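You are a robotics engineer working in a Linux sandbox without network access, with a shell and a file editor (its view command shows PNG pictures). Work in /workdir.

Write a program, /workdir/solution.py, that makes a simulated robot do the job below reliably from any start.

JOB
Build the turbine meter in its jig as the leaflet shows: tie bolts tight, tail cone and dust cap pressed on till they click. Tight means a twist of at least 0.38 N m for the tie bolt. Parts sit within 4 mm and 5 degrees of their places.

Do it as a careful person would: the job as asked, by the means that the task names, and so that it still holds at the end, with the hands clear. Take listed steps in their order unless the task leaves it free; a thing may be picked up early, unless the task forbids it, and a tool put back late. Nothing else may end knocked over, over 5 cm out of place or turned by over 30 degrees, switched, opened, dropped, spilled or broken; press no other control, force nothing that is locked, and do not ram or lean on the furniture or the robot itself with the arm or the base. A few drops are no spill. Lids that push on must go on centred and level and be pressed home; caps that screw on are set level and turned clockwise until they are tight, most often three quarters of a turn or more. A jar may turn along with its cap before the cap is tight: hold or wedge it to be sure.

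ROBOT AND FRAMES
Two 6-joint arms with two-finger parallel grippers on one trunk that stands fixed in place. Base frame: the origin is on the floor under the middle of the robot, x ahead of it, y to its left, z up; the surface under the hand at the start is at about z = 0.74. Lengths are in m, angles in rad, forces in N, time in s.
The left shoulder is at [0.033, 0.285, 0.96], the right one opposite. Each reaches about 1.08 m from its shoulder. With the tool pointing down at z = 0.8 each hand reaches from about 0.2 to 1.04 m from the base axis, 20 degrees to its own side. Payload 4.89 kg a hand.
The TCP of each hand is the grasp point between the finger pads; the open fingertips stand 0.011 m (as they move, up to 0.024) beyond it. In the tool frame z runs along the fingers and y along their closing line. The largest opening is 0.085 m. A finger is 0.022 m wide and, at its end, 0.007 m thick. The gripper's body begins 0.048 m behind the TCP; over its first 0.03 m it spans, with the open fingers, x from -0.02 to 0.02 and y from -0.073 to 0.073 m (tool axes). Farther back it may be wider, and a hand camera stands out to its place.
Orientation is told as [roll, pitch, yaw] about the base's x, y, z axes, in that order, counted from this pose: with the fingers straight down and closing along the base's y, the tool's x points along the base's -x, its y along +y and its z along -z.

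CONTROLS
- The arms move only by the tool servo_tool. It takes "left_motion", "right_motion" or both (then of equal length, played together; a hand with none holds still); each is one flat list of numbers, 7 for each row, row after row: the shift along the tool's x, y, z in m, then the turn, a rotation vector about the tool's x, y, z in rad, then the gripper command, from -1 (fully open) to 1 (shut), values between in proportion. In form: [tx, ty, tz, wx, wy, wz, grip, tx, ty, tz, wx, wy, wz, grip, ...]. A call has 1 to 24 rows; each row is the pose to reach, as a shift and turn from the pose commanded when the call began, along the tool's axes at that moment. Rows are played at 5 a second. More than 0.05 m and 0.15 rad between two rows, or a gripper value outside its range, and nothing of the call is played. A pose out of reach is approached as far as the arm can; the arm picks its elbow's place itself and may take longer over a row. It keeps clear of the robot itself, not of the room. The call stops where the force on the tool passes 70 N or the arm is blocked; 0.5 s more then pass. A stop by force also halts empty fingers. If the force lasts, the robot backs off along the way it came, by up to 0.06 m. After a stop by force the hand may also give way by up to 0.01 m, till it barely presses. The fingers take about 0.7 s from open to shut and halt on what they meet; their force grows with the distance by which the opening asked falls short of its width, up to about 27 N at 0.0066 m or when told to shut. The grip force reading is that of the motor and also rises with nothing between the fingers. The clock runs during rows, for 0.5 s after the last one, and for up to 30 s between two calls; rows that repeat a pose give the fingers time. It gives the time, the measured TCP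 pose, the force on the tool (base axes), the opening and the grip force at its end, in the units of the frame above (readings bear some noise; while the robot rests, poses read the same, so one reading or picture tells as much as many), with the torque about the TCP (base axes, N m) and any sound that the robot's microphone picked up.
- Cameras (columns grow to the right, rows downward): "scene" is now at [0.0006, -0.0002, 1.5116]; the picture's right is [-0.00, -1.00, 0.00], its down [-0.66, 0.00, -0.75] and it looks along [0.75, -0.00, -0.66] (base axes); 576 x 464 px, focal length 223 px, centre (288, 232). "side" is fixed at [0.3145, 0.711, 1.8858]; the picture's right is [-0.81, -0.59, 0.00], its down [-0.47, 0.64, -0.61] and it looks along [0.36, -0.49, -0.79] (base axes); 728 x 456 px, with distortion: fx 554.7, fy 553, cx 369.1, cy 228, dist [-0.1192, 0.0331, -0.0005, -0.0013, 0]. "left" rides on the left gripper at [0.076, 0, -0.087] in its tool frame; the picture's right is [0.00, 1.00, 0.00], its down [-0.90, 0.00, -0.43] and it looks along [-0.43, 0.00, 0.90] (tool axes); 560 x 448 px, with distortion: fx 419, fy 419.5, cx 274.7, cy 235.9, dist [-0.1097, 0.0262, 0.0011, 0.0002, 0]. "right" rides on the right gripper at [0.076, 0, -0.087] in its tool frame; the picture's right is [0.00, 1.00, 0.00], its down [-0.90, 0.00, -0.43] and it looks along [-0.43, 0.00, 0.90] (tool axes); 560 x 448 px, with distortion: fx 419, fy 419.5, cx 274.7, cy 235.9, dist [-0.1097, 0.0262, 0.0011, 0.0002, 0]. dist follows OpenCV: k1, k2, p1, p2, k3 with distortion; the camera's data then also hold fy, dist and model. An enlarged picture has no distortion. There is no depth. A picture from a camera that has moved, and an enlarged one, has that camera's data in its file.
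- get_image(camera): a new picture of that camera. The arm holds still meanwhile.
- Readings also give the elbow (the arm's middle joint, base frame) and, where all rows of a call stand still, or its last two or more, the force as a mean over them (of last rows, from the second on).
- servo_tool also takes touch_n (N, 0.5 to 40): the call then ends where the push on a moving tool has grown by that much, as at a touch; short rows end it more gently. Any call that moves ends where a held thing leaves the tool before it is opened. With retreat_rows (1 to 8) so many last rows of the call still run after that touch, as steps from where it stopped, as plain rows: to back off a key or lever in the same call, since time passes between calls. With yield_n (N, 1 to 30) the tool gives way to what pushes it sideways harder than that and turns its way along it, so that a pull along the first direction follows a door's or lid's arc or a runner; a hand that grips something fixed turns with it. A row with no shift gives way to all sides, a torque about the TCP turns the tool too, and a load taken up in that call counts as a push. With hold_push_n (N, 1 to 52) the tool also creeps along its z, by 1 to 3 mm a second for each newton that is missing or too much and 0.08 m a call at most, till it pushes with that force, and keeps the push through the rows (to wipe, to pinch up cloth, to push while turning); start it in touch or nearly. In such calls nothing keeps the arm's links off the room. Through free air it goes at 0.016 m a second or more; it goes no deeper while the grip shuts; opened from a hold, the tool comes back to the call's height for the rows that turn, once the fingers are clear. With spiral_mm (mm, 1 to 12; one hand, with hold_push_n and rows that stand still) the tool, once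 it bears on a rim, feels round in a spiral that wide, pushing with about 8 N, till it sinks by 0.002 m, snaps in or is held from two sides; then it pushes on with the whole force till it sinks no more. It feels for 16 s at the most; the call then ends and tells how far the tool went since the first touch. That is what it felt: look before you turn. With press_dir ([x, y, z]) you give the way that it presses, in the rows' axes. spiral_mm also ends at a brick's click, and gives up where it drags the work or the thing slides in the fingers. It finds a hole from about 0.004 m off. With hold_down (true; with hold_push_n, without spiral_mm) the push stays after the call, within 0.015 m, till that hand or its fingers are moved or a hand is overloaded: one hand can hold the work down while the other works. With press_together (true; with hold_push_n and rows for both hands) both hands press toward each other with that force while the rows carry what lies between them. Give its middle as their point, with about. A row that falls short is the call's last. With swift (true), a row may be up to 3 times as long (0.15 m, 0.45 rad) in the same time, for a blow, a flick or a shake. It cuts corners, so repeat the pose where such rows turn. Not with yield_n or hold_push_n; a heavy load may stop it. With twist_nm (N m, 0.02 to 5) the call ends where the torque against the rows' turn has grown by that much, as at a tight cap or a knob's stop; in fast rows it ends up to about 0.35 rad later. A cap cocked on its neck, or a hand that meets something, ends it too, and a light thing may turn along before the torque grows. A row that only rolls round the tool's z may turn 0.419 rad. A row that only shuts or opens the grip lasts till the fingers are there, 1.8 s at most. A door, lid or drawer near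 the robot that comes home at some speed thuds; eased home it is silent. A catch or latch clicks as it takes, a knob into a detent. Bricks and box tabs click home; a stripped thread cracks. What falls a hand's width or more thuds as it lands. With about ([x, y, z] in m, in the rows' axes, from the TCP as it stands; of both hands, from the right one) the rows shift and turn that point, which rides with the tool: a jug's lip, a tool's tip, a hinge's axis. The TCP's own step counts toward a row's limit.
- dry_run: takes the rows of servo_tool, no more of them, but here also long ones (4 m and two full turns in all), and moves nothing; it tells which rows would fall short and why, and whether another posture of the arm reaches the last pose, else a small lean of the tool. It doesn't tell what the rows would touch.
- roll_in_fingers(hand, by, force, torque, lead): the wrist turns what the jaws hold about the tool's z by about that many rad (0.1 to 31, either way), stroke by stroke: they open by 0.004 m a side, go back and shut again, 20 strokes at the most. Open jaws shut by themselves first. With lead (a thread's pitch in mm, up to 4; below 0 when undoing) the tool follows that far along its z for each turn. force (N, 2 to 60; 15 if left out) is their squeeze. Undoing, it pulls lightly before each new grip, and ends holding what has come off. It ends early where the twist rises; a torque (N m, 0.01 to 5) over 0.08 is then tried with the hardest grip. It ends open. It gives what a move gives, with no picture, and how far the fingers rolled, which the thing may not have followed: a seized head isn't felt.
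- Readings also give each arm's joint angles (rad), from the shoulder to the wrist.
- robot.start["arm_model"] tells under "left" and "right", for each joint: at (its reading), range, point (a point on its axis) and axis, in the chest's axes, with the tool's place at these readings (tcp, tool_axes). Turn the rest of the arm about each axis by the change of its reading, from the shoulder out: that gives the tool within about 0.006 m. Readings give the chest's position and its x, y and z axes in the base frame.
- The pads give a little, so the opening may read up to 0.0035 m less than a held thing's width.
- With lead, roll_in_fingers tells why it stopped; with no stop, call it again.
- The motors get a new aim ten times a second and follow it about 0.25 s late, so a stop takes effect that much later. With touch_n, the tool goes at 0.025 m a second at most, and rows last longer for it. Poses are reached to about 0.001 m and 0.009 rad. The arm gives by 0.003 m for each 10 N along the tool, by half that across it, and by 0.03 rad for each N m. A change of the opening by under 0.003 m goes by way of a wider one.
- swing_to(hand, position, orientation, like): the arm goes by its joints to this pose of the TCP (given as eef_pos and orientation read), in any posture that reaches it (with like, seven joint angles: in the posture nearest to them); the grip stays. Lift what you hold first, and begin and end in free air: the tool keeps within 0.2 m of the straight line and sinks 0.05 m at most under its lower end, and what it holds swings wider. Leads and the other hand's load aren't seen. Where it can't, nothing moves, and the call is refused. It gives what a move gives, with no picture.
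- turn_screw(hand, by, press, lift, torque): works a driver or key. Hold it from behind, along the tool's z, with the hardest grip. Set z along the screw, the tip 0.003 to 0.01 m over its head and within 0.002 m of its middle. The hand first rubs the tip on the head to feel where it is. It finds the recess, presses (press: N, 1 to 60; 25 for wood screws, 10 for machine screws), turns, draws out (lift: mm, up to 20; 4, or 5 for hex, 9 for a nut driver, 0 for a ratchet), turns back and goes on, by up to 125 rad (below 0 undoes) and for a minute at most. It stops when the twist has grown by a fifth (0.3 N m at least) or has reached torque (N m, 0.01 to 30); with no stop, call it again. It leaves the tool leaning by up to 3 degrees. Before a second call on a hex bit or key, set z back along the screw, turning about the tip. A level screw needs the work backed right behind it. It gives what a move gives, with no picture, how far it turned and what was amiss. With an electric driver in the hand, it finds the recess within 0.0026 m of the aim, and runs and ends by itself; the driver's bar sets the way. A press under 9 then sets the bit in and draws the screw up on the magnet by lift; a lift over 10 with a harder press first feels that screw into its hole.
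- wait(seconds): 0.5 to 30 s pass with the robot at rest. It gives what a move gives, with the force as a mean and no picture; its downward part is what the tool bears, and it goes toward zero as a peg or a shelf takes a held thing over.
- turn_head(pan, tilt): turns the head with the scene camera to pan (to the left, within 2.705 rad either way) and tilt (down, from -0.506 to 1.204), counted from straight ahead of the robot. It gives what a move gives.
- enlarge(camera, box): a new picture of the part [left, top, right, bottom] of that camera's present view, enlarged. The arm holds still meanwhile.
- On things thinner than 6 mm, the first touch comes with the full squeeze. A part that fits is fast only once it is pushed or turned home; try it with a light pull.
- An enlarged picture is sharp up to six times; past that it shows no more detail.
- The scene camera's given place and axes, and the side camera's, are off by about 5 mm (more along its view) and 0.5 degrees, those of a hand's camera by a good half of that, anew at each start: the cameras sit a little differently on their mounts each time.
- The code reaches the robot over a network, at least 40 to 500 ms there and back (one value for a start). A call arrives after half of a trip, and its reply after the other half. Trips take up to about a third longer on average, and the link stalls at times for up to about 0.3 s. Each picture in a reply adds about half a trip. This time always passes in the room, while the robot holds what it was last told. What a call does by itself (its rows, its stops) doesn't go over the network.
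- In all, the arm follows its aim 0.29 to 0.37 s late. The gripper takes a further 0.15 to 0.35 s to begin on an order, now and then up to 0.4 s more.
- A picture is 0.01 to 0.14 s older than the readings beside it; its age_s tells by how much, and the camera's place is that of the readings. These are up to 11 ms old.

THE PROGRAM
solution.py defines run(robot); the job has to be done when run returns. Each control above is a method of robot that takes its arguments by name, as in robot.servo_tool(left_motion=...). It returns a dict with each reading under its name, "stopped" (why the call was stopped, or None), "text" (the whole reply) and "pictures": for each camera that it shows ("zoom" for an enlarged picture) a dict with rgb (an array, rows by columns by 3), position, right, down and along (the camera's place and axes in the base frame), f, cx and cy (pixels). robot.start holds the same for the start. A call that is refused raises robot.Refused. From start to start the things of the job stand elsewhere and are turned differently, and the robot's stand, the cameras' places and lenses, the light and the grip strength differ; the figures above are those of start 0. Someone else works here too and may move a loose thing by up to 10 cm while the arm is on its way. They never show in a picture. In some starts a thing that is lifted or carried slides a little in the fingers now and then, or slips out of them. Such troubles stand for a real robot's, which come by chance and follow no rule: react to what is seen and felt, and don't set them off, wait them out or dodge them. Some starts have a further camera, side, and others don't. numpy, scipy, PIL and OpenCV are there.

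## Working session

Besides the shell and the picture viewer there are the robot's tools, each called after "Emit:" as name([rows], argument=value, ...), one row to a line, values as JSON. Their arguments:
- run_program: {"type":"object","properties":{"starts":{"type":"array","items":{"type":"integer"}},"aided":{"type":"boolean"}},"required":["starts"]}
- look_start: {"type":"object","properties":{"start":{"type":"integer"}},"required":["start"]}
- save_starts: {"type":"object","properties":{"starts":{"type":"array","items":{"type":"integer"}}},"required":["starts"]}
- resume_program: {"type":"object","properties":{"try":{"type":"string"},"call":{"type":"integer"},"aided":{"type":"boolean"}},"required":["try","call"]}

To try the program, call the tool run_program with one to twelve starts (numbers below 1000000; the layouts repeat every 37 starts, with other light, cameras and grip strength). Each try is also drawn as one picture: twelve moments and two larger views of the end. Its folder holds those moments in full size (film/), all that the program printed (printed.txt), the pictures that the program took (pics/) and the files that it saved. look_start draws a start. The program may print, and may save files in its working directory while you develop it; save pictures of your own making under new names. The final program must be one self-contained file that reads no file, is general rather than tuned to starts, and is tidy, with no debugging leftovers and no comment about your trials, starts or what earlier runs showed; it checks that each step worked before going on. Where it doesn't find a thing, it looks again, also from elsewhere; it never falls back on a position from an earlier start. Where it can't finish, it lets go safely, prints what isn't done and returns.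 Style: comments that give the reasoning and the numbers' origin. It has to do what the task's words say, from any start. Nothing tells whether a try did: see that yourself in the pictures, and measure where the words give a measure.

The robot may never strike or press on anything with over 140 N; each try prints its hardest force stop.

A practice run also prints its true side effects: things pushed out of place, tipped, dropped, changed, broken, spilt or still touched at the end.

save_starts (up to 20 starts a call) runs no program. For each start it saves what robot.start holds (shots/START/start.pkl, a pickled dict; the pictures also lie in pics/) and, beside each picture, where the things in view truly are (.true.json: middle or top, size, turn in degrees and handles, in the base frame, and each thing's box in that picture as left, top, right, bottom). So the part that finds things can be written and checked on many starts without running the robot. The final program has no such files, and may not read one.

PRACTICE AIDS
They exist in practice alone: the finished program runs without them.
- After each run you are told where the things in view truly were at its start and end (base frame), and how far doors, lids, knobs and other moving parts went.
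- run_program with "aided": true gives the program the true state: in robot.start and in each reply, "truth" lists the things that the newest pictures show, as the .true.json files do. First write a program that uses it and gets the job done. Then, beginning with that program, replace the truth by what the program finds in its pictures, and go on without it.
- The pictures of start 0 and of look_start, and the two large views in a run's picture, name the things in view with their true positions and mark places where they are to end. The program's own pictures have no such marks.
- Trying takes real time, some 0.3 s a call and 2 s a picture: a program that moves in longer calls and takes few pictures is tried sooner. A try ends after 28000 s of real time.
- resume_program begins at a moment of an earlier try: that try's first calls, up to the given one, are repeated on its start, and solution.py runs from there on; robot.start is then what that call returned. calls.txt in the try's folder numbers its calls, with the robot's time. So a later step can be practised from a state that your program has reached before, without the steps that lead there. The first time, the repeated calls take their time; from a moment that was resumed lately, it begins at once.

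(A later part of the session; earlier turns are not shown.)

View /workdir/runs/025_start52/film.png

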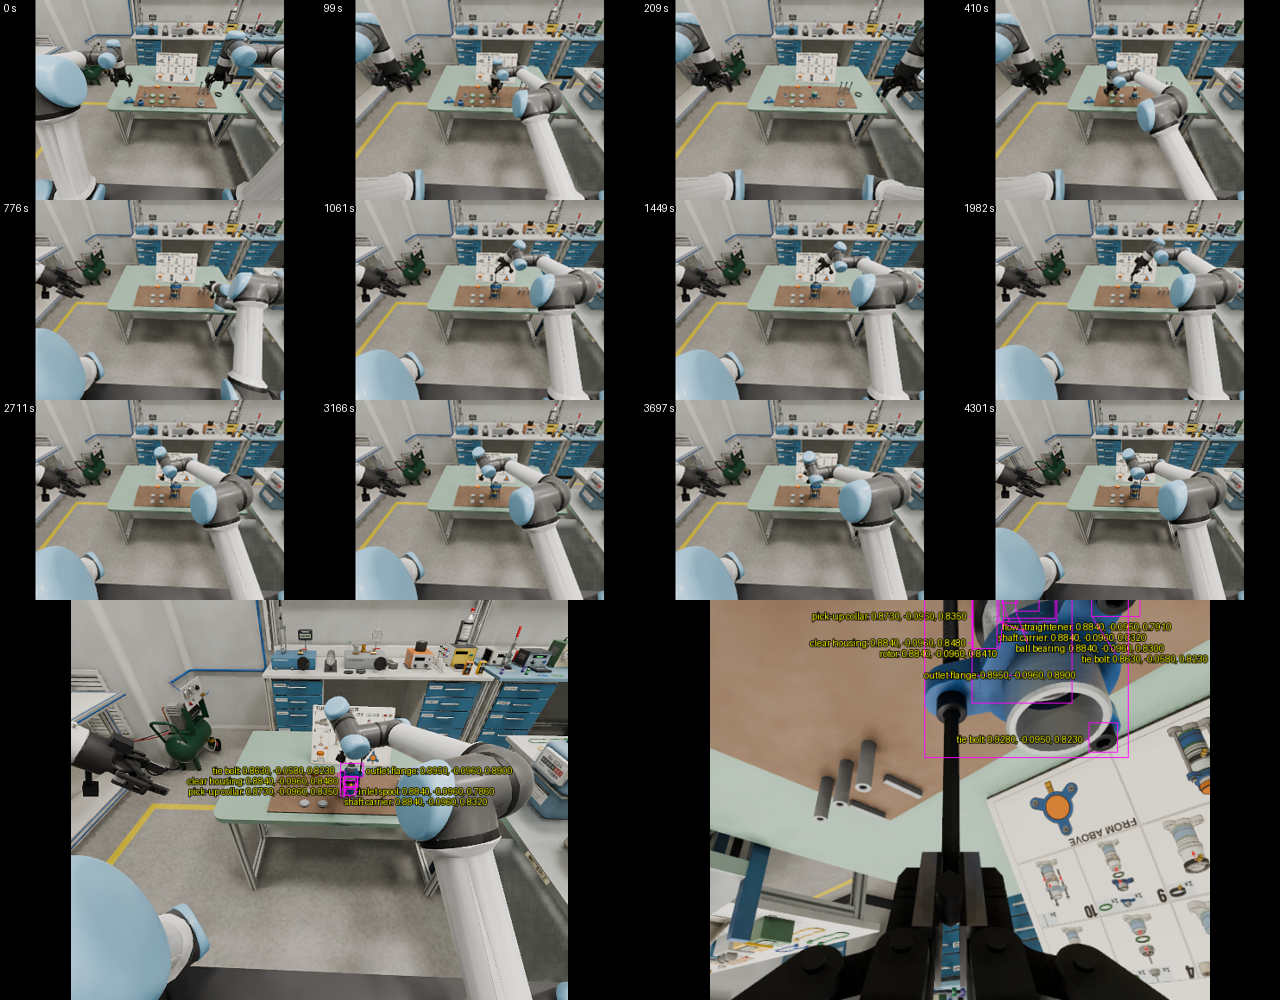

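```bash
cd /workdir && for d in runs/025_*; do echo $d $(stat -c %y $d/notes.txt | cut -c12-19) $(tail -n1 $d/printed.txt) in=$(grep -c "run IN" $d/notes.txt) out=$(grep -c "run out" $d/notes.txt) trouble=$(grep -c TROUBLE $d/notes.txt); done; sed -n 188,2190p runs/025_start52/notes.txt | grep -v "rectify\|tip2\|tip key\|grip is\|free \| set \[" | cut -c1-130 | awk '{ if ($2=="head") {h=$9} else if ($2=="run") {printf "%s:%s%s(%s) ", $1,$3,substr($4,1,1),h} else {print ""; print $0} }' | grep -v '^$' | cut -c1-2500
```

```text
runs/025_start36 16:41:00 done 2431 in=38 out=10 trouble=2
runs/025_start51 16:51:05 done 2651 in=41 out=32 trouble=0
runs/025_start52 18:03:08 Timeout time 4300 in=100 out=41 trouble=4
runs/025_start54 16:42:40 done 2366 in=42 out=9 trouble=1
runs/025_start58 16:58:19 done 3024 in=42 out=18 trouble=10
runs/025_start60 16:45:38 done 2570 in=41 out=7 trouble=2
runs/025_start65 16:28:20 done 1839 in=35 out=2 trouble=1
runs/025_start68 16:37:48 done 2173 in=37 out=13 trouble=1
runs/025_start69 16:51:50 done 2524 in=47 out=32 trouble=2
runs/025_start72 15:36:26 done 586 in=0 out=0 trouble=1
runs/025_start74 16:38:31 done 2059 in=39 out=11 trouble=1
runs/025_start77 16:28:12 done 1812 in=28 out=3 trouble=1
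  738 STEP tighten the tie bolts
  738 plan hex key right 12.80 [0.02 -1.23] (990.0 -430.2 780.2 l31.5 y-87) (916.2 -378.3 828.4 l60.0 y10)
  746 locate hex key 0.95 (993.6 -352.0 762.4 l89.5 y180) 0.00 #75
  753 down [-0.20 0.03 0.50] None
  756 grip 7.10 [0.70 0.60 -0.20] 25.30
  766 hold2 hex key #77
  766 hold hex key 0.79 [0.07 0.06 0.68] [0.25 -0.56 0.76] #76
  771 aim [0.28 -0.06 -0.10] None
  779 push 6 [-0.27 -0.17 12.67] [-0.80 -1.00 -0.30] stopped in row 10 (right hand): the force on the tool changed by as much as w
  783 check hex key 0.61 [-0.02 0.62 0.44] 2.35 -6.69 #78
  794 examine hex key 0.79 (934.3 -375.3 749.6 l0.5 y67) (934.4 -375.1 749.0 l0.0 y90) #79
  794 examine2 hex key #80
  794 plan hex key right 20.80 [0.10 -0.21] (917.9 -368.3 831.2 l59.5 y-23) (915.9 -375.1 830.4 l60.0 y-0)
  809 locate hex key 0.94 (934.3 -375.0 749.0 l0.5 y68) 0.00 #81
  816 down [0.72 -0.21 -0.60] None
  817 grip 7.70 [-0.10 0.00 -0.80] 24.60
  822 hold2 hex key #83
  822 hold hex key 0.83 [-0.15 0.05 -0.13] [0.77 -0.46 0.93] #82
  826 aim [-0.11 -0.09 0.07] None
  836 push 6 [0.33 -0.29 0.83] [0.20 -2.30 3.50] 
  840 check hex key 0.96 [0.07 -0.12 0.19] 0.66 0.15 #84
  840 plan hex key right 20.80 [0.03 -1.61] (934.3 -367.4 837.7 l30.0 y-89) (934.4 -367.4 837.4 l30.0 y-90)
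  846 locate hex key 0.80 (936.8 -374.7 749.3 l0.0 y94) 0.00 #85
  851 down [-0.57 0.40 -0.53] None
  853 grip 5.90 [-2.60 0.00 0.60] 23.50
  855 stroke right -124.50 66.00
873:outF(142.4) 887:outF(143.0) 900:outF(143.0) 914:outF(143.0) 928:outF(142.8) 939:outF(142.7) 954:INF(142.5) 971:INF(142.3) 988:INF(142.3) 1005:INF(141.9) 1022:INF(141.6) 1038:outF(141.6) 1053:INF(141.5) 1069:outF(141.4) 1084:outF(141.2) 1098:INF(141.0) 1114:INF(140.9) 1130:outF(140.6) 1145:INF(140.6) 1161:INF(140.5) 1177:INF(140.3) 1193:INF(140.0) 1210:INF(139.8) 1227:outF(139.7) 1242:outF(139.5) 1256:outF(139.4) 1270:outF(139.2) 1283:outF(139.0) 1295:INF(139.1) 1311:outF(138.9) 1326:outF(138.9) 1339:outF(138.7) 1353:INF(138.7) 1371:INF(138.5) 1388:INF(138.2) 1403:INF(138.1) 1421:INT(137.9) 1437:INT(137.7) 1456:INT(137.4) 
 1457 ease -188.43 -0.01 5.90 [-0.50 0.30 5.10]
1476:INT(137.3) 1494:INT(137.0) 1512:outT(136.9) 1527:INT(136.7) 1546:INT(136.5) 1565:INT(136.3) 1584:INT(136.2) 
 1599 pull -166.08 0.17 5.90 [0.20 2.80 0.10] [0.06 0.86 -4.31]
 1600 pull -169.08 0.27 6.40 [0.70 2.00 2.50] [-0.16 0.95 -4.33]
 1602 pull -172.08 0.35 6.80 [1.90 2.20 2.60] [-0.17 0.88 -4.34]
 1603 pull -175.08 0.41 6.80 [1.90 1.50 2.10] [-0.04 0.80 -4.24]
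 1604 pull -178.08 0.48 7.00 [1.90 2.70 1.30] [-0.33 1.04 -4.24]
1604:INT(136.1) 
 1606 ease -176.08 0.27 6.60 [1.30 3.30 1.10]
 1607 ease -174.08 0.16 6.60 [2.10 3.90 1.10]
 1608 ease -172.08 0.04 5.90 [0.50 2.20 0.80]
 1612 stroke right -454.50 126.00
1635:INF(143.4) 
 1654 hold2 hex key #189
 1654 hold hex key 0.86 [-0.75 -0.93 1.29] [0.75 -1.67 0.84] #188
 1659 aim [0.40 0.02 -0.14] None
 1669 push 6 [-0.33 0.13 0.37] [-0.50 -1.10 0.40] stopped in row 18 (right hand): the force on the tool changed by as much as was 
 1673 check hex key 0.85 [0.89 -0.00 -0.05] 0.40 0.16 #190
 1673 plan hex key right 20.80 [0.02 -1.62] (935.1 -367.8 837.4 l30.0 y-90) (934.4 -367.4 837.4 l30.0 y-90)
 1674 locate hex key 0.79 (933.6 -374.5 749.0 l0.0 y86) 0.00 #191
 1681 down [0.38 0.14 -0.05] None
 1683 grip 6.10 [2.90 0.30 -0.20] 23.30
 1685 stroke right -454.50 126.00
1713:INF(143.5) 1738:INF(143.2) 1761:INF(143.4) 1786:INF(143.1) 1811:INF(143.1) 1836:INF(143.1) 1862:INF(142.8) 1890:INF(143.0) 1914:INF(143.2) 1943:INF(143.0) 1967:INF(143.5) 1995:INF(143.4) 2020:INF(143.3) 
 2041 hold2 hex key #257
 2041 hold hex key 0.65 [-0.75 -0.89 0.01] [0.43 -0.37 0.76] #256
 2047 aim [0.56 -0.07 0.28] None
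 2057 push 6 [-0.04 -0.87 0.28] [-1.60 -1.60 3.60] 
 2062 check hex key 0.86 [1.12 -0.84 -0.02] 0.06 0.77 #258
 2062 plan hex key right 20.80 [0.03 -1.61] (935.3 -368.2 837.4 l30.0 y-89) (934.4 -367.4 837.4 l30.0 y-90)
 2063 locate hex key 0.76 (932.9 -375.3 749.0 l0.0 y86) 0.00 #259
 2063 plan hex key right 20.80 [0.02 -1.70] (933.4 -367.6 837.4 l30.0 y-94) (934.4 -367.4 837.4 l30.0 y-90)
 2065 locate hex key 0.89 (935.0 -375.3 749.0 l0.0 y89) 0.00 #260
 2071 down [-0.00 -0.78 -0.64] None
 2072 grip 5.80 [-1.00 0.20 0.70] 23.70
 2074 stroke right -454.50 126.00
2102:INF(143.2) 2128:INF(142.9) 2153:INF(143.2) 2181:INF(143.3) 
 2198 TROUBLE the right arm was stopped on its way: stopped in row 24 (right hand): the held thing left the tool
 2215 examine hex key 0.14 (921.6 -362.9 762.2 l10.1 y13) (930.3 -343.2 749.0 l0.0 y0) #283
 2215 examine2 hex key #284
 2252 examine hex key 0.50 (887.3 -278.2 751.1 l89.6 y-95) (943.6 -288.2 704.9 l0.0 y0) #293
 2252 examine2 hex key #294
 2267 examine hex key 0.94 (888.0 -276.1 751.1 l88.9 y-98) (887.3 -278.2 751.1 l89.6 y-95) #295
 2267 examine2 hex key #296
 2267 TROUBLE no grasp suits the hex key
 2267 plan hex key right 12.80 [0.03 -0.21] (928.6 -279.7 775.9 l8.8 y-9) (805.8 -299.6 776.3 l8.8 y-131)
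 2283 locate hex key 0.98 (887.5 -276.0 751.1 l88.8 y-97) 0.00 #297
 2290 down [0.29 0.57 -0.28] None
 2293 grip 6.50 [-0.20 -0.60 1.90] 23.60
 2297 TROUBLE the right arm was stopped on its way: stopped in row 7 (right hand): the held thing left the tool
 2315 examine hex key 0.43 (893.2 -256.2 753.7 l88.2 y-119) (887.5 -276.0 751.1 l88.8 y-97) #298
 2315 examine2 hex key #299
 2329 examine hex key 0.96 (892.9 -255.2 751.9 l90.0 y-120) (893.2 -256.2 753.7 l88.2 y-119) #300
 2329 examine2 hex key #301
 2329 TROUBLE no grasp suits the hex key
 2329 plan hex key right 20.80 [0.05 -0.51] (921.6 -271.5 774.7 l1.6 y-29) (808.3 -291.6 774.4 l1.6 y-131)
 2346 locate hex key 0.98 (892.5 -255.0 751.4 l89.5 y63) 0.00 #302
 2352 down [-0.67 -0.20 -0.27] None
 2355 grip 7.00 [-0.20 0.20 0.80] 25.00
 2366 hold2 hex key #304
 2366 hold hex key 0.82 [-0.11 0.35 0.13] [1.30 0.47 0.57] #303
 2371 aim [0.18 0.13 -0.16] None
 2372 push 6 [-0.54 -0.11 -0.22] [-0.50 -1.70 2.50] 
 2377 check hex key 0.97 [-0.74 0.08 -0.09] 1.60 -0.20 #305
 2377 plan hex key right 20.80 [0.09 0.99] (778.5 -325.1 776.9 l30.1 y49) (927.5 -399.6 826.4 l60.0 y-105)
 2387 locate hex key 0.87 (829.6 -267.1 751.8 l89.7 y137) 0.00 #306
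 2392 down [0.03 -0.39 0.34] None
 2396 grip 7.90 [0.00 -0.80 0.40] 24.70
 2406 hold2 hex key #308
 2406 hold hex key 0.73 [0.50 0.34 -0.78] [-0.79 -0.22 0.32] #307
 2412 aim [-0.19 -1.18 -0.38] None
 2416 push 6 [-1.24 0.05 33.42] [1.50 -0.40 1.10] stopped in row 20 (right hand): the force on the tool changed by as much as was 
 2421 check hex key 0.50 [0.59 0.84 0.01] 0.33 -4.15 #309
 2431 examine hex key 0.77 (935.9 -376.7 749.9 l1.0 y140) (934.4 -375.1 749.0 l0.0 y165) #310
 2431 examine2 hex key #311
 2431 plan hex key right 20.80 [0.13 -0.61] (929.6 -370.2 838.2 l30.8 y-40) (934.4 -367.4 837.4 l30.0 y-90)
 2445 locate hex key 0.78 (935.1 -376.2 749.9 l1.0 y140) 0.00 #312
 2451 down [0.51 0.60 -0.40] None
 2453 grip 6.00 [0.80 1.30 0.80] 24.10
 2455 stroke right -454.50 126.00
2481:INF(143.3) 2506:INF(143.3) 2533:INF(143.0) 2561:INF(143.2) 2586:INF(143.3) 2611:INF(143.2) 2637:INF(143.4) 2662:INF(143.4) 2684:INF(143.5) 2709:INF(143.3) 2734:INF(141.4) 2760:INF(143.2) 
 2781 hold2 hex key #372
 2781 hold hex key 0.83 [-0.66 -0.95 -0.12] [0.38 -0.47 0.55] #371
 2787 aim [-0.27 -0.02 0.26] None
 2796 push 6 [0.11 -0.41 5.07] [1.10 -0.70 -1.60] stopped in row 15 (right hand): the force on the tool changed by as much as was 
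 2801 check hex key 0.83 [0.25 1.18 -0.06] 1.37 1.31 #373
 2801 plan hex key right 20.80 [0.03 -1.60] (934.9 -367.8 837.4 l30.0 y-89) (934.4 -367.4 837.4 l30.0 y-90)
 2802 locate hex key 0.77 (935.3 -375.4 749.0 l0.0 y91) 0.00 #374
 2808 down [0.13 0.49 -0.14] None
 2810 grip 5.80 [0.90 0.10 -0.30] 23.40
 2812 stroke right -454.50 126.00
2843:INF(143.3) 2868:INF(143.0) 2893:INF(143.2) 2917:INF(143.2) 2940:INF(143.3) 2965:INF(141.5) 2990:INF(143.1) 3018:INF(143.2) 3042:INF(143.2) 3067:INF(143.2) 3093:INF(143.1) 3118:INF(143.2) 3143:INF(143.3) 3166:INF(143.4) 3191:INF(143.3) 3216:INF(143.4) 3239:INF(143.3) 3264:INF(143.4) 3289:INF(143.4) 3314:INF(143.3) 
 3334 hold2 hex key #464
 3334 hold hex key 0.81 [-1.54 -1.05 4.95] [0.43 -3.54 0.21] #463
 3335 hold2 hex key #466
 3335 hold hex key 0.76 [0.28 -0.06 -0.38] [-0.03 0.00 -0.03] #465
 3339 aim [0.39 -0.31 -0.78] None
 3341 push 6 [0.27 -0.61 54.71] [0.70 0.80 -0.70] stopped in row 7 (right hand): the force on the tool changed by as much as was a
 3346 aim [0.07 0.09 -0.38] None
 3356 push 6 [-0.63 -0.91 0.50] [-0.70 2.20 3.30] 
 3360 check hex key 0.82 [0.61 -1.15 -0.02] 0.30 0.28 #467
 3360 plan hex key right 20.80 [0.02 -1.62] (935.0 -368.2 837.4 l30.0 y-90) (934.4 -367.4 837.4 l30.0 y-90)
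 3362 locate hex key 0.68 (932.4 -375.6 749.0 l0.0 y86) 0.00 #468
 3362 plan hex key right 20.80 [0.02 -1.71] (933.0 -367.8 837.4 l30.0 y-94) (934.4 -367.4 837.4 l30.0 y-90)
 3363 locate hex key 0.85 (934.4 -375.7 749.0 l0.0 y89) 0.00 #469
 3370 down [0.32 -0.15 -0.15] None
 3372 grip 5.90 [0.50 -0.20 0.00] 23.90
 3374 stroke right -454.50 126.00
3402:INF(143.2) 3430:INF(143.3) 3457:INF(143.3) 3475:INF(141.5) 3495:INF(140.5) 3515:INF(140.0) 3534:outF(139.6) 3552:INF(139.3) 3572:outF(138.9) 3588:outF(138.7) 3606:outF(138.8) 3622:outF(138.3) 3640:INF(138.3) 3662:outT(137.8) 3680:outT(137.8) 3699:INT(137.5) 3722:INT(137.2) 3743:INT(136.6) 
 3765 pull -558.12 0.20 5.90 [0.70 2.90 2.30] [-0.31 1.26 -4.83]
 3767 pull -561.12 0.13 5.90 [2.40 3.70 1.40] [-1.26 0.96 -4.63]
 3768 pull -564.12 0.23 6.60 [1.70 4.20 4.00] [-1.11 1.26 -4.54]
 3770 pull -567.12 0.28 6.60 [1.90 3.10 3.10] [-0.98 1.44 -4.55]
 3771 pull -570.12 0.36 6.90 [1.60 1.90 2.80] [-0.73 1.35 -4.68]
 3772 pull -573.12 0.44 6.90 [1.30 1.50 0.40] [0.87 1.09 -4.73]
 3774 pull -576.12 0.49 7.10 [2.80 -0.80 2.80] [0.62 1.22 -4.74]
3774:INT(136.3) 
 3775 ease -574.12 0.28 6.80 [2.80 1.00 1.20]
 3776 ease -572.12 0.13 6.20 [2.40 0.10 0.20]
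 3778 ease -570.12 0.07 6.20 [2.10 -0.20 -0.40]
 3779 ease -568.12 -0.00 6.20 [2.30 -0.60 -1.40]
 3783 stroke right -459.50 126.00
 3798 hold2 hex key #521
 3798 hold hex key 0.80 [-0.51 -0.92 0.44] [0.54 -3.43 0.80] #520
 3800 hold2 hex key #523
 3800 hold hex key 0.85 [-0.07 0.17 -0.30] [0.00 0.20 -0.06] #522
 3806 aim [0.00 0.54 -0.27] None
 3814 push 6 [0.20 0.01 15.02] [-0.40 -1.70 -0.10] stopped in row 9 (right hand): the force on the tool changed by as much as was 
 3818 check hex key 0.89 [1.34 0.39 -0.01] 0.89 -1.19 #524
 3818 plan hex key right 20.80 [0.02 -1.65] (935.4 -367.8 837.4 l30.0 y-91) (934.4 -367.4 837.4 l30.0 y-90)
 3821 locate hex key 0.83 (933.5 -375.7 749.0 l0.0 y86) 0.00 #525
 3826 down [-0.35 -0.13 0.16] None
 3828 grip 6.10 [3.00 -0.50 -0.80] 23.70
 3830 stroke right -459.50 126.00
3851:outF(144.9) 3868:INF(143.5) 3889:INF(143.2) 3908:outF(142.7) 3926:outF(142.3) 3943:outF(142.2) 3960:INF(141.9) 3980:outF(141.6) 3997:outF(141.4) 4014:outF(141.3) 4031:outF(141.0) 4048:outF(140.7) 4066:INF(140.5) 4085:INF(140.2) 4106:INF(139.7) 4125:outF(139.4) 4140:outF(139.0) 4157:outF(138.9) 4175:outF(138.5) 4192:INF(138.2) 4215:INT(137.8) 4237:outT(137.4) 4256:outT(137.1) 4277:INT(136.8) 4300:INT(136.5) 
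```

```bash
cd /workdir && cat src/h_key.py && sed -n '/def screw_down/,/def press_cap\|def cap/p' src/i_job.py
```

```text
# --------------------------------------------------------------------------
# The hex key. An upright hand doesn't reach over the far bolt, so the key is
# held at a slant, by its bend, and the hand circles the bolt's axis.
# --------------------------------------------------------------------------

SLANT = 30 * DEG
FLAT = 60 * DEG
BACKLASH = 6 * DEG  # a 6 mm key turns this far either way in a 6.3 mm socket
SOCKET = 4.7 * MM  # its depth
PRESS = 4  # N; enough to follow the bolt down, too little to push the key through the fingers
TIGHT = 0.42  # N m; the 0.38 asked for, and twice the noise of the reading
PULL = 0.48  # N m; what is aimed at. A grip of 23 N gives way at about 0.5


class Drive:
    """A hand with the key over a bolt. head: the top of that bolt. angle: the key's yaw."""

    def __init__(self, arm, hold):
        self.arm, self.hold = arm, hold
        self.head, self.angle = None, 0.0

    def at(self, angle, height):
        """The tool's pose with the key's tip this high over the head."""
        return spun(shifted(self.head, UP * height), angle) @ self.hold

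    @property
    def tip(self):
        return (self.arm.tool @ inverse(self.hold) - self.head)[:3, 3]

    @property
    def twist(self):
        """The torque with which the bolt resists being turned clockwise."""
        lever = (self.arm.tool - self.head)[:3, 3]
        return (self.arm.read("moment") + np.cross(lever, self.arm.force))[2]

    def circle(self, end, height, step):
        angles = np.linspace(self.angle, end, 2 + int(abs(end - self.angle) / step))
        return [self.at(angle, height) for angle in angles[1:]]

    def swing(self, end):
        """Draws the key up, and circles to end."""
        arm, path = self.arm, self.circle(end, ABOVE, 0.14)
        if self.tip[2] < ABOVE / 2:
            arm.aim, rise = arm.tool, UP * (ABOVE - self.tip[2])
            path = [shifted(arm.aim, rise * share) for share in (0.15, 0.5, 1)] + path
        else:
            path = arm.line(arm.aim, self.at(self.angle, ABOVE), 0.02, 0.1) + path
        stopped = arm.play(path + path[-1:])
        if stopped:
            raise Trouble(f"the key was stopped over the bolt: {stopped.split(';')[0]}")
        self.angle = end

    def touch(self):
        """Steers the tip to just over the head, and lowers it from there till it bears."""
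        arm, tip = self.arm, inverse(self.hold)[:3, 3]
        for height in np.array([5, 1.5, 1.5, 1.5]) * MM:
            if arm.steer(self.at(self.angle, height), tip, step=0.004, touch_n=PRESS):
                return
            if height < 2 * MM and np.hypot(*self.tip[:2]) < 0.3 * MM:
                break
        arm.steer(self.at(self.angle, -6 * MM), tip, step=0.7 * MM, touch_n=3)

    def run(self, end, step):
        """Turns on to end, pressing, so that the key drops in once its flats meet the socket's.

        Says whether the twist rose before that.
        """
        while self.angle > end + 2 * DEG:
            height = self.tip[2]
            self.arm.aim = self.at(self.angle, height)
            path = self.circle(max(end, self.angle - 22 * step), height, step)  # one call's worth
            stopped = self.arm.press(path, PRESS, twist_nm=0.15)
            self.angle += wrap(yaw_of(self.arm.tool @ inverse(self.hold)) - self.angle)
            if stopped:
                return True
        return False

    def pull_tight(self, end):
        """Goes on in small steps. Gives the highest twist that was read at rest."""
        arm, height = self.arm, self.tip[2] - 1 * MM
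        most = 0.0
        # Too much twist would pry the fingers apart.
        while most < PULL and self.angle > end and arm.opening < 10 * MM:
            self.angle -= 3 * DEG
            arm.play([self.at(self.angle, height)] * 3)
            note("pull", self.angle / DEG, self.twist, arm.opening / MM, arm.force, self.tip / MM)
            # With a force to the side, the twist might come from the hand's meeting something.
            most = max(most, self.twist * (np.hypot(*arm.force[:2]) < 8))
        return most

    def free(self):
        """Frees the key in the socket.

        Flats that were twisted together stay wedged, and would lift the meter out of its jig.
        So the key goes back to the middle of its play, and is tried with a short pull. The
        meter weighs 11 N, and begins to tip at a pull of 4.5 N on a bolt.
        """
        arm, depth = self.arm, self.tip[2]
        for _ in range(15):
            if self.twist > 0.06:
                self.angle += 2 * DEG
                arm.play([self.at(self.angle, depth)] * 3)
                note("ease", self.angle / DEG, self.twist, arm.opening / MM, arm.force)
        aside = arm.force * [1, 1, 0] * 0.4 * MM  # the tip gives this much for each newton
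        step, rises = 4 * DEG, [0, 0, 1, 2]
        for _ in range(12):
            self.angle += step
            arm.play([shifted(self.at(self.angle, depth + rise * MM), aside)
                      for rise in rises + [3] * 3])
            note("free", self.angle / DEG, self.twist, arm.force, self.tip / MM)
            if arm.force[2] > -3:
                return
            step, rises = 2 * DEG * np.sign(self.twist if abs(self.twist) > 0.15 else step), []
        arm.grip(20 * MM)
        raise Stuck("the key sticks in a bolt")


class Tightening(Hands):
    def stroke(self, arm, hold, head):
        """The key's first and last angle in the longest stroke that the hand can make here.

        It is a number of flats and the backlash, so that the key meets the socket again.
        """
        cloud, step = self.obstacles(head[:3, 3]), 5 * DEG
        longest, start, first = 0.0, 0.0, None
        for angle in np.arange(0, -4 * np.pi, -step):
            tool = spun(head, angle) @ hold
            if arm.strain(tool, UP * ABOVE) < 1.2 and clearance(tool, 6 * MM, cloud) > 0.01:
                first = angle if first is None else first
                longest, start = max((longest, start), (first - angle, first))
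            else:
                first = None
        length = FLAT * int((longest - BACKLASH) / FLAT) + BACKLASH
        start -= (longest - length) / 2
        return start, start - length

    def gauge(self, drive, key, bolt, flange):
        """Measures the bolt's head, and the key's tip against it. Says whether both were seen."""
        arm, spot = drive.arm, drive.head[:3, 3] + UP * ABOVE / 2
        head, bolt.frame = pose(carry(bolt.frame, UP * (BOLT.height - BOLT_HEAD.height))), None
        own, side = arm.look(spot, 0.055), self.side_view(arm, spot, 0.085, flange)
        own.screens = [flange]
        # The head sinks with each stroke, but the flange's hole keeps it from going aside.
        facing = unit(own.camera[:3, 2] * [1, 1, 0])
        head = own.slide(BOLT_HEAD, head, 3 * MM, True, 0.2 * MM, facing)[1]
        head = refine([own, side], BOLT_HEAD, head, [1 * MM] * 3 + [1e-4] * 3,
                      reaches=np.r_[2 * MM, 1.5 * MM, COARSE_TO_FINE])[1]
        note("head", "bolt", (head - drive.head)[:3, 3] / MM + [0, 0, 8], inverse(self.board) @ head)
        seen = [rectify(view, BOLT_HEAD, head, 1 * MM) for view in (own, side)][0]
        if seen:
            drive.head = shifted(head, UP * BOLT_HEAD.height)
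        bolt.frame = shifted(drive.head, -UP * BOLT.height)
        guess = own.tool @ inverse(drive.hold)
        match, tip = find_tip([own, side], key, guess)
        note("tip2", "key", view=side, shape=RODS[KEY], fit=tip)
        note("tip", "key", match, (inverse(guess) @ tip)[:3, 3] / MM, view=own, shape=RODS[KEY], fit=tip)
        if match > 0.48:  # true finds rate 0.55 to 0.75
            drive.hold = inverse(tip) @ own.tool
        return seen and match > 0.48

    def parallax(self, drive, angle):
        """How differently the two hand cameras see the key's tip at this angle; 0.6 is plenty."""
        eyes = drive.at(angle, ABOVE) @ CAMERA_MOUNT, shifted(self.other(drive.arm).park, UP * 0.09)
        sights = [unit((eye - drive.head)[:3, 3]) for eye in eyes]
        return min(np.linalg.norm(np.cross(*sights)), 0.6)

    def screw_down(self, drive, key, bolt, flange, wanted):
        """Turns the bolt till it is tight. Gives False if the key must first be taken afresh.

        wanted: the hold in which the key's short arm lies between the pads.
        """
        arm, drive.head = drive.arm, pose(carry(bolt.frame, UP * BOLT.height))
        first, last = self.stroke(arm, drive.hold, drive.head)
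        note("stroke", arm.side, first / DEG, (first - last) / DEG)
        if first - last < FLAT:
            raise Stuck("no hand can swing the key over a bolt")
        stations = sorted(first - np.radians([0, 20, 40, 60]),
                          key=lambda angle: -self.parallax(drive, angle))
        drive.angle, misses = stations[0], 0
        self.travel(arm, drive.at(drive.angle, ABOVE), below=0.1)
        for _ in range(60):  # the bolt has six turns to go, or 34 of the shortest strokes
            self.mind(arm, key)
            for station in stations[:3]:
                if drive.angle != station or drive.tip[2] < ABOVE / 2:
                    drive.swing(station)
                if self.gauge(drive, key, bolt, flange):
                    break
            else:
                return False
            note("grip is", (drive.hold - wanted)[:3, 3] / MM, angle_between(drive.hold, wanted) / DEG)
            if not agree(drive.hold, wanted, 8 * MM, 8 * DEG):
                return False
            key.haunts = [spun(shifted(drive.head, -UP * SOCKET), first)]
            # A stroke lowers the head by under 1 mm. The turning slows as it nears its lug.
            ending = (drive.head - flange.frame)[2, 3] < 12 * MM + BOLT_HEAD.height + 2 * MM
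            drive.head = shifted(drive.head, PROBES[misses % len(PROBES)])
            if drive.angle != first:
                drive.swing(first)
            drive.touch()
            note("set", drive.tip / MM)
            twist = drive.pull_tight(last) if drive.run(last, 0.08 if ending else 0.135) else 0.0
            note("run", "IN" if drive.tip[2] < -SOCKET / 2 else "out", ending, (first - drive.angle) / DEG, drive.tip / MM, arm.force, twist)
            misses += drive.tip[2] > -SOCKET / 2
            if drive.tip[2] < -1 * MM or twist:
                drive.free()
            if ending and twist > TIGHT:
                drive.swing(drive.angle)
                return True
        raise Stuck("a tie bolt doesn't get tight")

    def stand_key(self, arm, key, hold):
        """Stands the key in an empty sleeve, turned so that the arm can take it in this hold.

        Gives the Goal for putting it back there.
        """
        self.empty_hands(key)
        self.find(key)
        goals = []
        for sleeve in (self.sleeves[1], self.sleeves[0], self.sleeves[2]):
            cloud = self.obstacles(sleeve.frame[:3, 3], key, sleeve)
            seats = [seat for seat in turns(sleeve.frame)
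                     if arm.strain(seat @ hold, UP * HOVER) < 0.8
                     and passage(seat @ hold, UP * HOVER, 0.02, cloud) > 6 * MM
                     and self.admits(arm, seat @ hold, UP * HOVER)]
            goals += [self.goal(key, seats, [sleeve], 3 * MM, GUIDED)] if seats else []
        if not goals:
            raise Stuck("the key can't be stood in a sleeve")
        goal = next((each for each in goals
                     if key.sits(each.seats, each.slack) or self.plan(key, each)), goals[0])
        self.deliver(key, goal.seats, [goal.mark], goal.drop, goal.slack)
        back = min(goal.seats, key=lambda seat: angle_between(seat, spun(self.board, KEY_YAW)))
        return goal._replace(seats=[back], arms=[arm])

    def tighten(self, key, bolts, flange):
        """Tightens the bolts. The key ends in a sleeve again, or wherever it has fallen."""
        hold = shifted(key.grasp(np.pi, SLANT), UP * 4 * MM)
        heads = [pose(carry(bolt.frame, UP * BOLT.height)) for bolt in bolts]
        sleeve = self.sleeves[1].frame @ pose((0, 0, 0.15), TOOL_DOWN)
        # The arm whose shortest stroke is the longest, provided it gets at the sleeves.
        arm = max(self.workers, key=lambda each: (each.leaned(sleeve, most=SLANT) is not None,
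                  min(np.subtract(*self.stroke(each, hold, head)) for head in heads),
                  each is self.nearest(sleeve[:3, 3])))
        todo = list(bolts)
        for _ in range(12):
            try:
                goal = self.stand_key(arm, key, hold)
                grasp = self.pick(key, goal, [(0, hold)])
                drive = Drive(arm, grasp.hold)
                while todo and self.screw_down(drive, key, todo[0], flange, hold):
                    todo.pop(0)
                self.put(grasp._replace(hold=drive.hold), key, goal)
            except Trouble as trouble:
                print(trouble)
                note("TROUBLE", trouble)
            if not todo:
                return
        raise Stuck("the key doesn't stay in the hand")
```

```bash
cd /workdir && cat src/f_bench.py
```

```text
# --------------------------------------------------------------------------
# The bench: where things are, and safe moves among them
# --------------------------------------------------------------------------

FOUND = 0.36  # true finds rate 0.4 to 0.8 in a survey, chance ones up to 0.35
MATCHED = 0.55  # a close fit matches 0.65 to 1 of a true outline, and under 0.5 of a false one
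PRESENT = 0.4  # enough where the pose is known beforehand: a bare place matches under 0.3


class Bench:
    def __init__(self, robot):
        self.robot = robot
        self.arms = [Arm(robot, side) for side in ("left", "right")]
        self.workers = []  # the arms that reach the jig
        self.board = pose((0, 0, BOARD_TOP))
        self.pegs, self.sleeves, self.rails = [], [], []
        self.leaflet = None  # its frame
        self.stack = []  # the jig with its base, and all that is fitted
        self.loose = scattered_parts()

    def things(self, *without):
        return [thing for thing in self.pegs + self.sleeves + self.rails + self.stack + self.loose
                if thing not in without and thing.frame is not None]

    def near(self, frame, *without):
        """The things that could hide, or be in the way of, one at this pose."""
        return [thing for thing in self.things(*without)
                if apart(thing.frame, frame) < 0.08 + thing.shape.extent / 2]

    def furniture(self):
        """Trolley and leaflet as a cloud. Till it is measured, the leaflet gets a wide berth."""
        frames = [self.board @ pose((0.2, y, -BOARD_THICKNESS)) for y in (-0.1, 0.1)]
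        frames = frames if self.leaflet is None else [self.leaflet]
        return np.vstack([carry(self.board, TROLLEY)] + [carry(each, LEAFLET) for each in frames])

    def obstacles(self, point, *without):
        """The points of all things that a hand working at point could meet."""
        cloud = np.vstack([thing.cloud for thing in self.things(*without)] + [self.furniture()])
        # Seen from above, the hand's body ends 0.1 m from the TCP; leaning adds to that.
        return cloud[np.hypot(*(cloud - point)[:, :2].T) < 0.17 + 1.2 * (cloud[:, 2] - point[2])]

    def admits(self, arm, tool, *ways):
        """Whether the wrist has room at this pose, and at the end of each way from there."""
        furniture = self.furniture()
        for joint in np.vstack([arm.wrist(shifted(tool, way)) for way in (0, *ways)]):
            x, _, z = carry(inverse(self.board), joint)
            gaps = np.vstack([furniture - joint, (min(x - FIELD_LOW[0], 0), 0, z)]
                             + [thing.cloud - joint for thing in self.near(pose(joint))])
            if (gaps * gaps).sum(1).min() < arm.GIRTH ** 2:
                return False
        return True

    def other(self, arm):
        return next(each for each in self.arms if each is not arm)

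    def nearest(self, point):
        return min(self.workers, key=lambda arm: np.linalg.norm(point - arm.shoulder))

    # ---- moving

    def travel(self, arm, goal, opening=None, below=0.025):
        """Goes to goal by way of a height that clears everything on the bench.

        below: how far the fingers or their load hang under the TCP.
        """
        self.park(self.other(arm))
        self.cross(arm, goal, opening, below)

    def park(self, arm):
        if apart(arm.aim, arm.park) > 0.01:
            self.cross(arm, arm.park, None, 0.025)

    def cross(self, arm, goal, opening, below):
        # An empty hand stays over the bolts and the finished meter (165 mm). A loaded one keeps
        # just over the loose parts (60 mm) where it can, so that what slips doesn't fall far.
        floor = self.board[2, 3] + (0.165 if arm.asked else 0.06)
        cloud = np.vstack([thing.cloud[::5] for thing in self.things()] + [self.board[:3, 3]])

        def raised(tool):
            # The hand's body ends 0.1 m from the TCP, and beyond that even a flat wrist rises.
            aside = np.maximum(np.hypot(*(cloud - tool[:3, 3])[:, :2].T) - 0.1, 0)
            height = max(floor, (cloud[:, 2] - aside / 2).max()) + 0.015 + below
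            for rise in max(height - tool[2, 3], 0) + np.arange(0, 0.2, 0.02):
                leaned = arm.leaned(shifted(tool, UP * rise))
                high = shifted(tool, UP * rise) if leaned is None else leaned
                if self.admits(arm, high):
                    break
            return high

        path = [arm.aim]
        if apart(arm.aim, goal) > 0.015 or angle_between(arm.aim, goal) > 0.2:
            path += arm.line(arm.aim, raised(arm.aim), 0.04, 0.13)
            for tool in arm.line(path[-1], raised(goal), 0.035, 0.12):
                path += arm.line(path[-1], raised(tool), 0.048, 0.145)
        stopped = arm.play(path[1:] + arm.line(path[-1], goal, 0.03, 0.12) + [goal], opening)
        if stopped:
            raise Trouble(f"the {arm.side} arm was stopped on its way: {stopped.split(';')[0]}")

    def sight(self, arm, point, yaw, pitch, distance):
        """Takes the hand to where its camera looks at point, and says whether it could."""
        cloud = self.obstacles(point)
        for farther in np.arange(0, 0.2, 0.04):
            goal = arm.leaned(arm.viewing(point, tool_axes(yaw, pitch), distance + farther), point)
            if (goal is not None and clearance(goal, OPEN, cloud, 0.03) > 0.025
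                    and self.admits(arm, goal)):
                self.travel(arm, goal, OPEN)
                return True
        return False

    # ---- the jig

    def find_jig(self):
        picture = self.robot.start["pictures"]["scene"]
        for pan in (0, -0.6, 0.6, 0):
            self.board = find_board(View(picture))
            self.workers = [arm for arm in self.arms
                            if np.hypot(*(self.board[:3, 3] - arm.shoulder)[:2]) < 1.05]
            if self.workers and self.measure_jig():
                return self.furnish()
            for arm in self.arms:
                self.park(arm)
            self.robot.turn_head(pan=pan, tilt=0.75)
            picture = self.robot.get_image(camera="scene")["pictures"]["scene"]
        raise Stuck("the jig can't be found")

    def measure_jig(self):
        """Measures the jig and calibrates the hand cameras on it. Says whether the views agree."""
        arm, jig = self.workers[0], self.board[:3, 3]
        if not self.sight(arm, jig, arm.heading(jig), 0, 0.3):
            return False
        view = arm.look(jig, 0.22)
        frame = view.slide(BASE, self.board, 0.04, grain=1 * MM)[1]
        match, frame = fit_base(view, best_yaw(view, BASE, frame, 18 * DEG)[1])
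        note("jig", match)
        if match < PRESENT:
            return False
        jig = np.r_[frame[:2, 3], BOARD_TOP]
        self.board = pose(jig, about_z(yaw_of(frame)))
        stands = (0, -20, 0.24), (80, 0, 0.23), (0, 20, 0.27), (-80, 0, 0.23)
        sights = [(arm, arm.look(jig, 0.15)) for arm in self.workers for yaw, pitch, far in stands
                  if self.sight(arm, jig, arm.heading(jig) + yaw * DEG, pitch * DEG, far)]
        matches, self.board = calibrate(sights, self.board)
        note("calibrated", matches, self.board)
        return np.median(matches) > PRESENT

    def furnish(self):
        """Enters what has its place on the board."""
        self.stack = [Thing(JIG_PINS, self.board), Thing(BASE, self.board)]
        self.pegs, self.sleeves, self.rails = (
            [Thing(shape, self.board @ pose(place)) for place in places]
            for shape, places in ((PEG, PEGS), (SLEEVE, SLEEVES), (RAIL, RAILS)))
        self.loose += laid_out_parts(self.board)

    # ---- the parts

    def survey(self, yaw=0, pitch=0, distance=0.6):
        """Pictures the whole field and finds the standing parts. The angles are in degrees."""
        views = []
        for side in (-1, 1):
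            spot = carry(self.board, (0.11 if yaw == 0 else 0.02, 0.24 * side, 0))
            arm = self.nearest(spot)
            if self.sight(arm, spot, yaw_of(self.board) + yaw * side * DEG, pitch * DEG, distance):
                views += [arm.look(carry(self.board, (x, y * side, 0)), 0.27)
                          for x in (-0.075, 0.11) for y in (0.125, 0.4)]
        # A part keeps its place if a picture shows it there, or if none has a clear view of it.
        for part in self.loose:
            if part.frame is not None and not part.propped:
                matches = [view.slide(part.shape, part.frame, 3 * MM)[0] for view in views
                           if view.shows(part.cloud).all()]
                if max(matches, default=1) < FOUND:
                    note("gone", part.name, matches)
                    part.frame = None
        if self.leaflet is None and views:
            self.leaflet = find_leaflet(views, self.board)
            note("leaflet", inverse(self.board) @ self.leaflet)
        for view in views:
            for cloud in [thing.cloud for thing in self.things()] + [carry(self.leaflet, LEAFLET)]:
                view.explain(cloud)
        for part in self.loose:
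            if views and part.frame is None and part.shape not in RODS:
                merit, frame = search(part, views, self.board)
                note("survey", part.name, merit, frame)
                part.haunts = [frame] * int(merit > FOUND / 2)  # it may lie there, tipped over
                if merit > FOUND:
                    part.frame = frame
                    for view in views:
                        view.explain(part.cloud)
        return views

    def find(self, part):
        """Makes sure that the part's pose is known."""
        def misses(frame):
            return sum(apart(frame, miss) < 0.02 for miss in part.misses)

        def doubtful(frame):
            """Whether what shows there may be the board's corner, or the shade of something."""
            place = (inverse(self.board) @ frame)[:2, 3]
            corner = np.minimum(abs(place - BOARD_LOW), abs(place - BOARD_HIGH)).max() < 0.02
            return corner or place[0] > BOARD_HIGH[0] + 0.015 or any(
                apart(frame, thing.frame) < thing.shape.span + 0.01 for thing in self.things(part))

        if part.frame is not None or any(self.examine(part, each) for each in part.haunts):
            return
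        for stand in ((), (50, -12, 0.5), (-50, -12, 0.5), ()):
            part.haunts = []
            views = self.survey(*stand)
            found = part.frame
            if found is not None and not misses(found):
                # Only a close look tells whether the cap has landed upside down.
                if part.shape is CAP and not self.examine(part, found):
                    part.frame = found
                return
            guesses = [pose(spot - part.shape.middle + UP * min(part.shape.radius, 0.015))
                       for spot in strays(views, self.board)[:12]]
            guesses.sort(key=lambda guess: misses(guess) // 2 + doubtful(guess))
            if any(self.examine(part, guess) for guess in (part.haunts + guesses)[:4]):
                return
        raise Stuck(f"the {part.name} can't be found")

    def examine(self, part, guess):
        """Looks from two sides for the part, however it lies, and says whether it is near guess.

        A true find rates 0.5 to 0.9, a false one mostly under 0.25. While there is doubt, it
        looks again from other sides, from which a false find doesn't come out at the same place.
        """
        part.frame, part.propped = None, False
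        doubt, frame, finds = 0.02 + part.shape.extent / 3, guess, []
        for yaws in ((-70, 70), (-20, 110), (20, -110)):
            point = part.middle(frame)
            arm = self.nearest(point)
            views = [arm.look(point, 2 * (part.shape.extent + doubt)) for yaw in yaws
                     if self.sight(arm, point, arm.heading(point) + yaw * DEG, 0, 0.33)]
            if len(views) == 2:
                note("#", before := frame)
                merit, frame = recognise(part, views, frame, doubt, self.near(frame), self.board)
                note("examine", part.name, merit, frame, before, view=views[0], shape=part.shape, fit=frame, guess=before)
                note("examine2", part.name, view=views[1], shape=part.shape, fit=frame)
                alike = [(rating, each) for rating, each in finds if rating + merit > 1
                         and np.linalg.norm(part.middle(each) - part.middle(frame)) < 4 * MM]
                if merit > 0.75 or alike:
                    part.frame, part.propped = best_of(alike + [(merit, frame)])[1], True
                    return True
                finds.append((merit, frame))
                merit, frame = best_of(finds)
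                if merit < 0.25:
                    break
        part.misses.append(guess)
        return False

    def close_view(self, arm, part, frame, margin):
        """An enlarged picture of the part at this pose."""
        size = 2 * part.shape.span + part.shape.height * (0.5 + np.sin(lean_of(frame)) / 2)
        view = arm.look(part.middle(frame), size + margin)
        view.screens = self.near(frame, part)
        return view

    def locate(self, arm, part):
        """Measures the part's pose in a close picture, and says whether it is there."""
        shape, known = part.shape, part.frame
        view = self.close_view(arm, part, known, 0.025)
        if part.propped:
            match, frame = fit_propped(view, shape, known)
        else:
            match, frame = fit_resting(view, shape, known, self.board)
        note("locate", part.name, match, frame, part.discord(view, frame), view=view, shape=shape, fit=frame)
        if match < (PRESENT if part.propped else MATCHED) or part.discord(view, frame) > 0.1:
            part.misses.append(known)
            part.frame, part.propped = None, False
            return False
        part.frame = unspun(shape, frame, known)
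        return True

    def broadside(self, arm, tool):
        """How squarely the idle hand sees the plane of this hand's pads: 0 edge on, 1 face on."""
        return abs(tool[:3, 1] @ unit((self.other(arm).park - tool)[:3, 3]))

    def side_view(self, arm, point, size, mark):
        """A picture of what the arm holds at point, taken by the idle hand from its parking place.

        That far off, the camera's aim errs by some mm. The mark, a known thing, sets it right.
        """
        other = self.other(arm)
        x, y, z = point - other.park[:3, 3]
        pitch = min(np.arctan2(np.hypot(x, y), -z) - 25 * DEG, 40 * DEG)
        goal = pose(other.park[:3, 3], tool_axes(np.arctan2(y, x), pitch))
        if angle_between(other.aim, goal) > 0.15 or other.asked < OPEN:
            other.move(goal, OPEN)
        top = carry(mark.frame, UP * mark.shape.height)
        view = other.look((point + top) / 2, size + np.linalg.norm(point - top) / 2)
        view.hands.append((arm.tool, hand_boxes(arm.opening)))
        return self.marked(view, mark, 0.012)

    def marked(self, view, mark, doubt):
        """The view, set right by the mark."""
        view.screens = self.near(mark.frame, mark)
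        rectify(view, mark.shape, mark.frame, doubt)
        view.screens.append(mark)
        return view


# --------------------------------------------------------------------------
# Choosing grasps
# --------------------------------------------------------------------------

HOVER = 65 * MM  # the hand looks from this far before its grasp; a bolt is then out of its sleeve
ABOVE = 20 * MM  # a part is measured in the fingers this far over where it enters
RETREAT = 40 * MM  # the hand looks at its work from this far back
# How near its seat a part must end: on the meter's axis, in a hole that guides it, and elsewhere.
EXACT, GUIDED, ROUGH = 4 * MM, 6.5 * MM, 10 * MM

# Where a part is to go. seats: its poses there, which differ only by a turn about the axis.
# entry: how far over its seat it first meets anything. drop: how far over its seat it may be
# let go, where the fingers can't follow it. host: the cloud of what it goes on; others: of the
# rest that stands near. mark: the thing that it meets first. arms: those that may take it there.
Goal = collections.namedtuple("Goal", "seats slack entry drop host others mark arms")
# hold: the tool's pose in the part's frame. seat: the goal's pose that suits this hold.
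Grasp = collections.namedtuple("Grasp", "arm hold opening seat")


def passage(tool, way, opening, cloud):
    """The hand's least clearance at this pose and on its way from there."""
    return min(clearance(shifted(tool, share * way), opening, cloud) for share in (0, 0.25, 0.5, 1))


def way_in(hold):
    """From where the hand comes (part's frame): along the axis, or along well slanted fingers."""
    return UP if hold[2, 2] < -np.cos(42 * DEG) else -hold[:3, 2]


def way_to(part, hold):
    """From where the hand comes to the part where it lies (part's frame)."""
    return way_in(hold) if lean_of(part.frame) < 45 * DEG else -hold[:3, 2]


def rising(frame):
    """The direction in which a part comes off its seat."""
    return frame[:3, 2] if lean_of(frame) < 5 * DEG else UP


class Planner(Bench):
    def goal(self, part, seats, host, drop=0.0, slack=EXACT):
        """Describes a place for the part on or in the host things."""
        place = seats[0][:3, 3]
        entry, mark, near = 0.0, self.sleeves[1], [np.zeros((0, 3))]
        for thing in host:
            cloud = thing.cloud - place
            top = cloud[np.hypot(*cloud[:, :2].T) < part.shape.radius + 5 * MM, 2].max(initial=0)
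            if top > entry:
                entry, mark = top, thing
            near.append(thing.cloud[cloud[:, 2] > -0.02])
        others = self.obstacles(place, part, *host)
        return Goal(seats, slack, entry, drop, np.vstack(near), others, mark, self.workers)

    def free_spots(self, part, count=6):
        """Places on the board with the most room round them, the nearer to the jig the better."""
        spots = carry(self.board, block((-85, -300, 0), (115, 300, 0), 50))
        cloud = np.vstack([thing.cloud for thing in self.things(part)])[::7]
        plenty = max(0.08, part.shape.height + 0.04)
        merits = [min(np.hypot(*(cloud - spot)[:, :2].T).min(), plenty)
                  - np.linalg.norm(spot - self.board[:3, 3]) / 30 for spot in spots]
        return [pose(spots[k]) for k in np.argsort(merits)[::-1][:count]]

    def holds(self, part, stances, arms):
        """The grasps that reach the part where it lies: (cost, arm, hold), the cheapest first."""
        found = []
        higher = UP if lean_of(part.frame) < 45 * DEG else part.frame[2, :3]
        for cost, hold in stances:
            lack = max(-headroom(inverse(self.board) @ part.frame @ hold, part.width), 0)
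            hold = shifted(hold, higher * lack / (higher @ part.frame[2, :3]))
            bite, way = part.bite(hold), part.frame[:3, :3] @ way_to(part, hold) * HOVER
            if bite > 2.3 * MM:
                cost += (2 * max(lack, 1 * MM) / bite) ** 2
                cost += 3 * sum(angle_between(part.frame @ hold, bump) < 0.6 for bump in part.bumps)
                found += [(cost + arm.strain(part.frame @ hold, way), arm, hold) for arm in arms]
        return sorted((each for each in found if each[0] < np.inf), key=lambda each: each[0])

    def best_seat(self, arm, part, hold, goal):
        """The easiest of the goal's poses at which the hand has room, with its cost."""
        lift, opening, seats = UP * (goal.entry + ABOVE), part.width + 8 * MM, goal.seats
        costs = np.array([arm.strain(seat @ hold, lift) for seat in seats])
        if part.shape in RODS:
            costs += [4 * max(0.6 - self.broadside(arm, seat @ hold), 0) ** 2 for seat in seats]
        for k in np.argsort(costs)[:np.isfinite(costs).sum()]:
            tool = shifted(seats[k], UP * goal.drop) @ hold
            ways = lift, self.way_off(seats[k], hold)
            if (headroom(inverse(self.board) @ tool, opening) > -0.5 * MM
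                    and all(passage(tool, way, opening, cloud) > room for way in ways
                            for cloud, room in ((goal.host, 0.3 * MM), (goal.others, 4 * MM)))
                    and self.admits(arm, tool, *ways)):
                return costs[k], seats[k]
        return np.inf, None

    @staticmethod
    def way_off(seat, hold):
        return seat[:3, :3] @ way_in(hold) * RETREAT

    def plan(self, part, goal, stances=None):
        """The Grasp that suits both the part's place and the goal, or None."""
        cloud = self.obstacles(part.middle(), part)
        least, best = np.inf, None
        for cost, arm, hold in self.holds(part, stances or part.stances(), goal.arms):
            if cost + 0.3 > least:
                break
            way = way_to(part, hold) * HOVER
            if passage(hold, way, part.width + 4 * MM, part.shape.cloud) < 1.5 * MM:
                continue
            # Open by 7 mm a side, or less where room is short; 12 mm of room is plenty.
            tool, way = part.frame @ hold, part.frame[:3, :3] @ way
            crowding, opening = min(
                (extra + 12 * MM / max(passage(tool, way, opening, cloud), 1e-6) - 1, opening)
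                for extra, opening in zip((0, 1.5, 4), part.width + np.array([14, 6, 3]) * MM))
            if crowding < 12 and cost + crowding < least and self.admits(arm, tool, way):
                strain, seat = self.best_seat(arm, part, hold, goal)
                if cost + crowding + strain < least:
                    least, best = cost + crowding + strain, Grasp(arm, hold, opening, seat)
        return best
```

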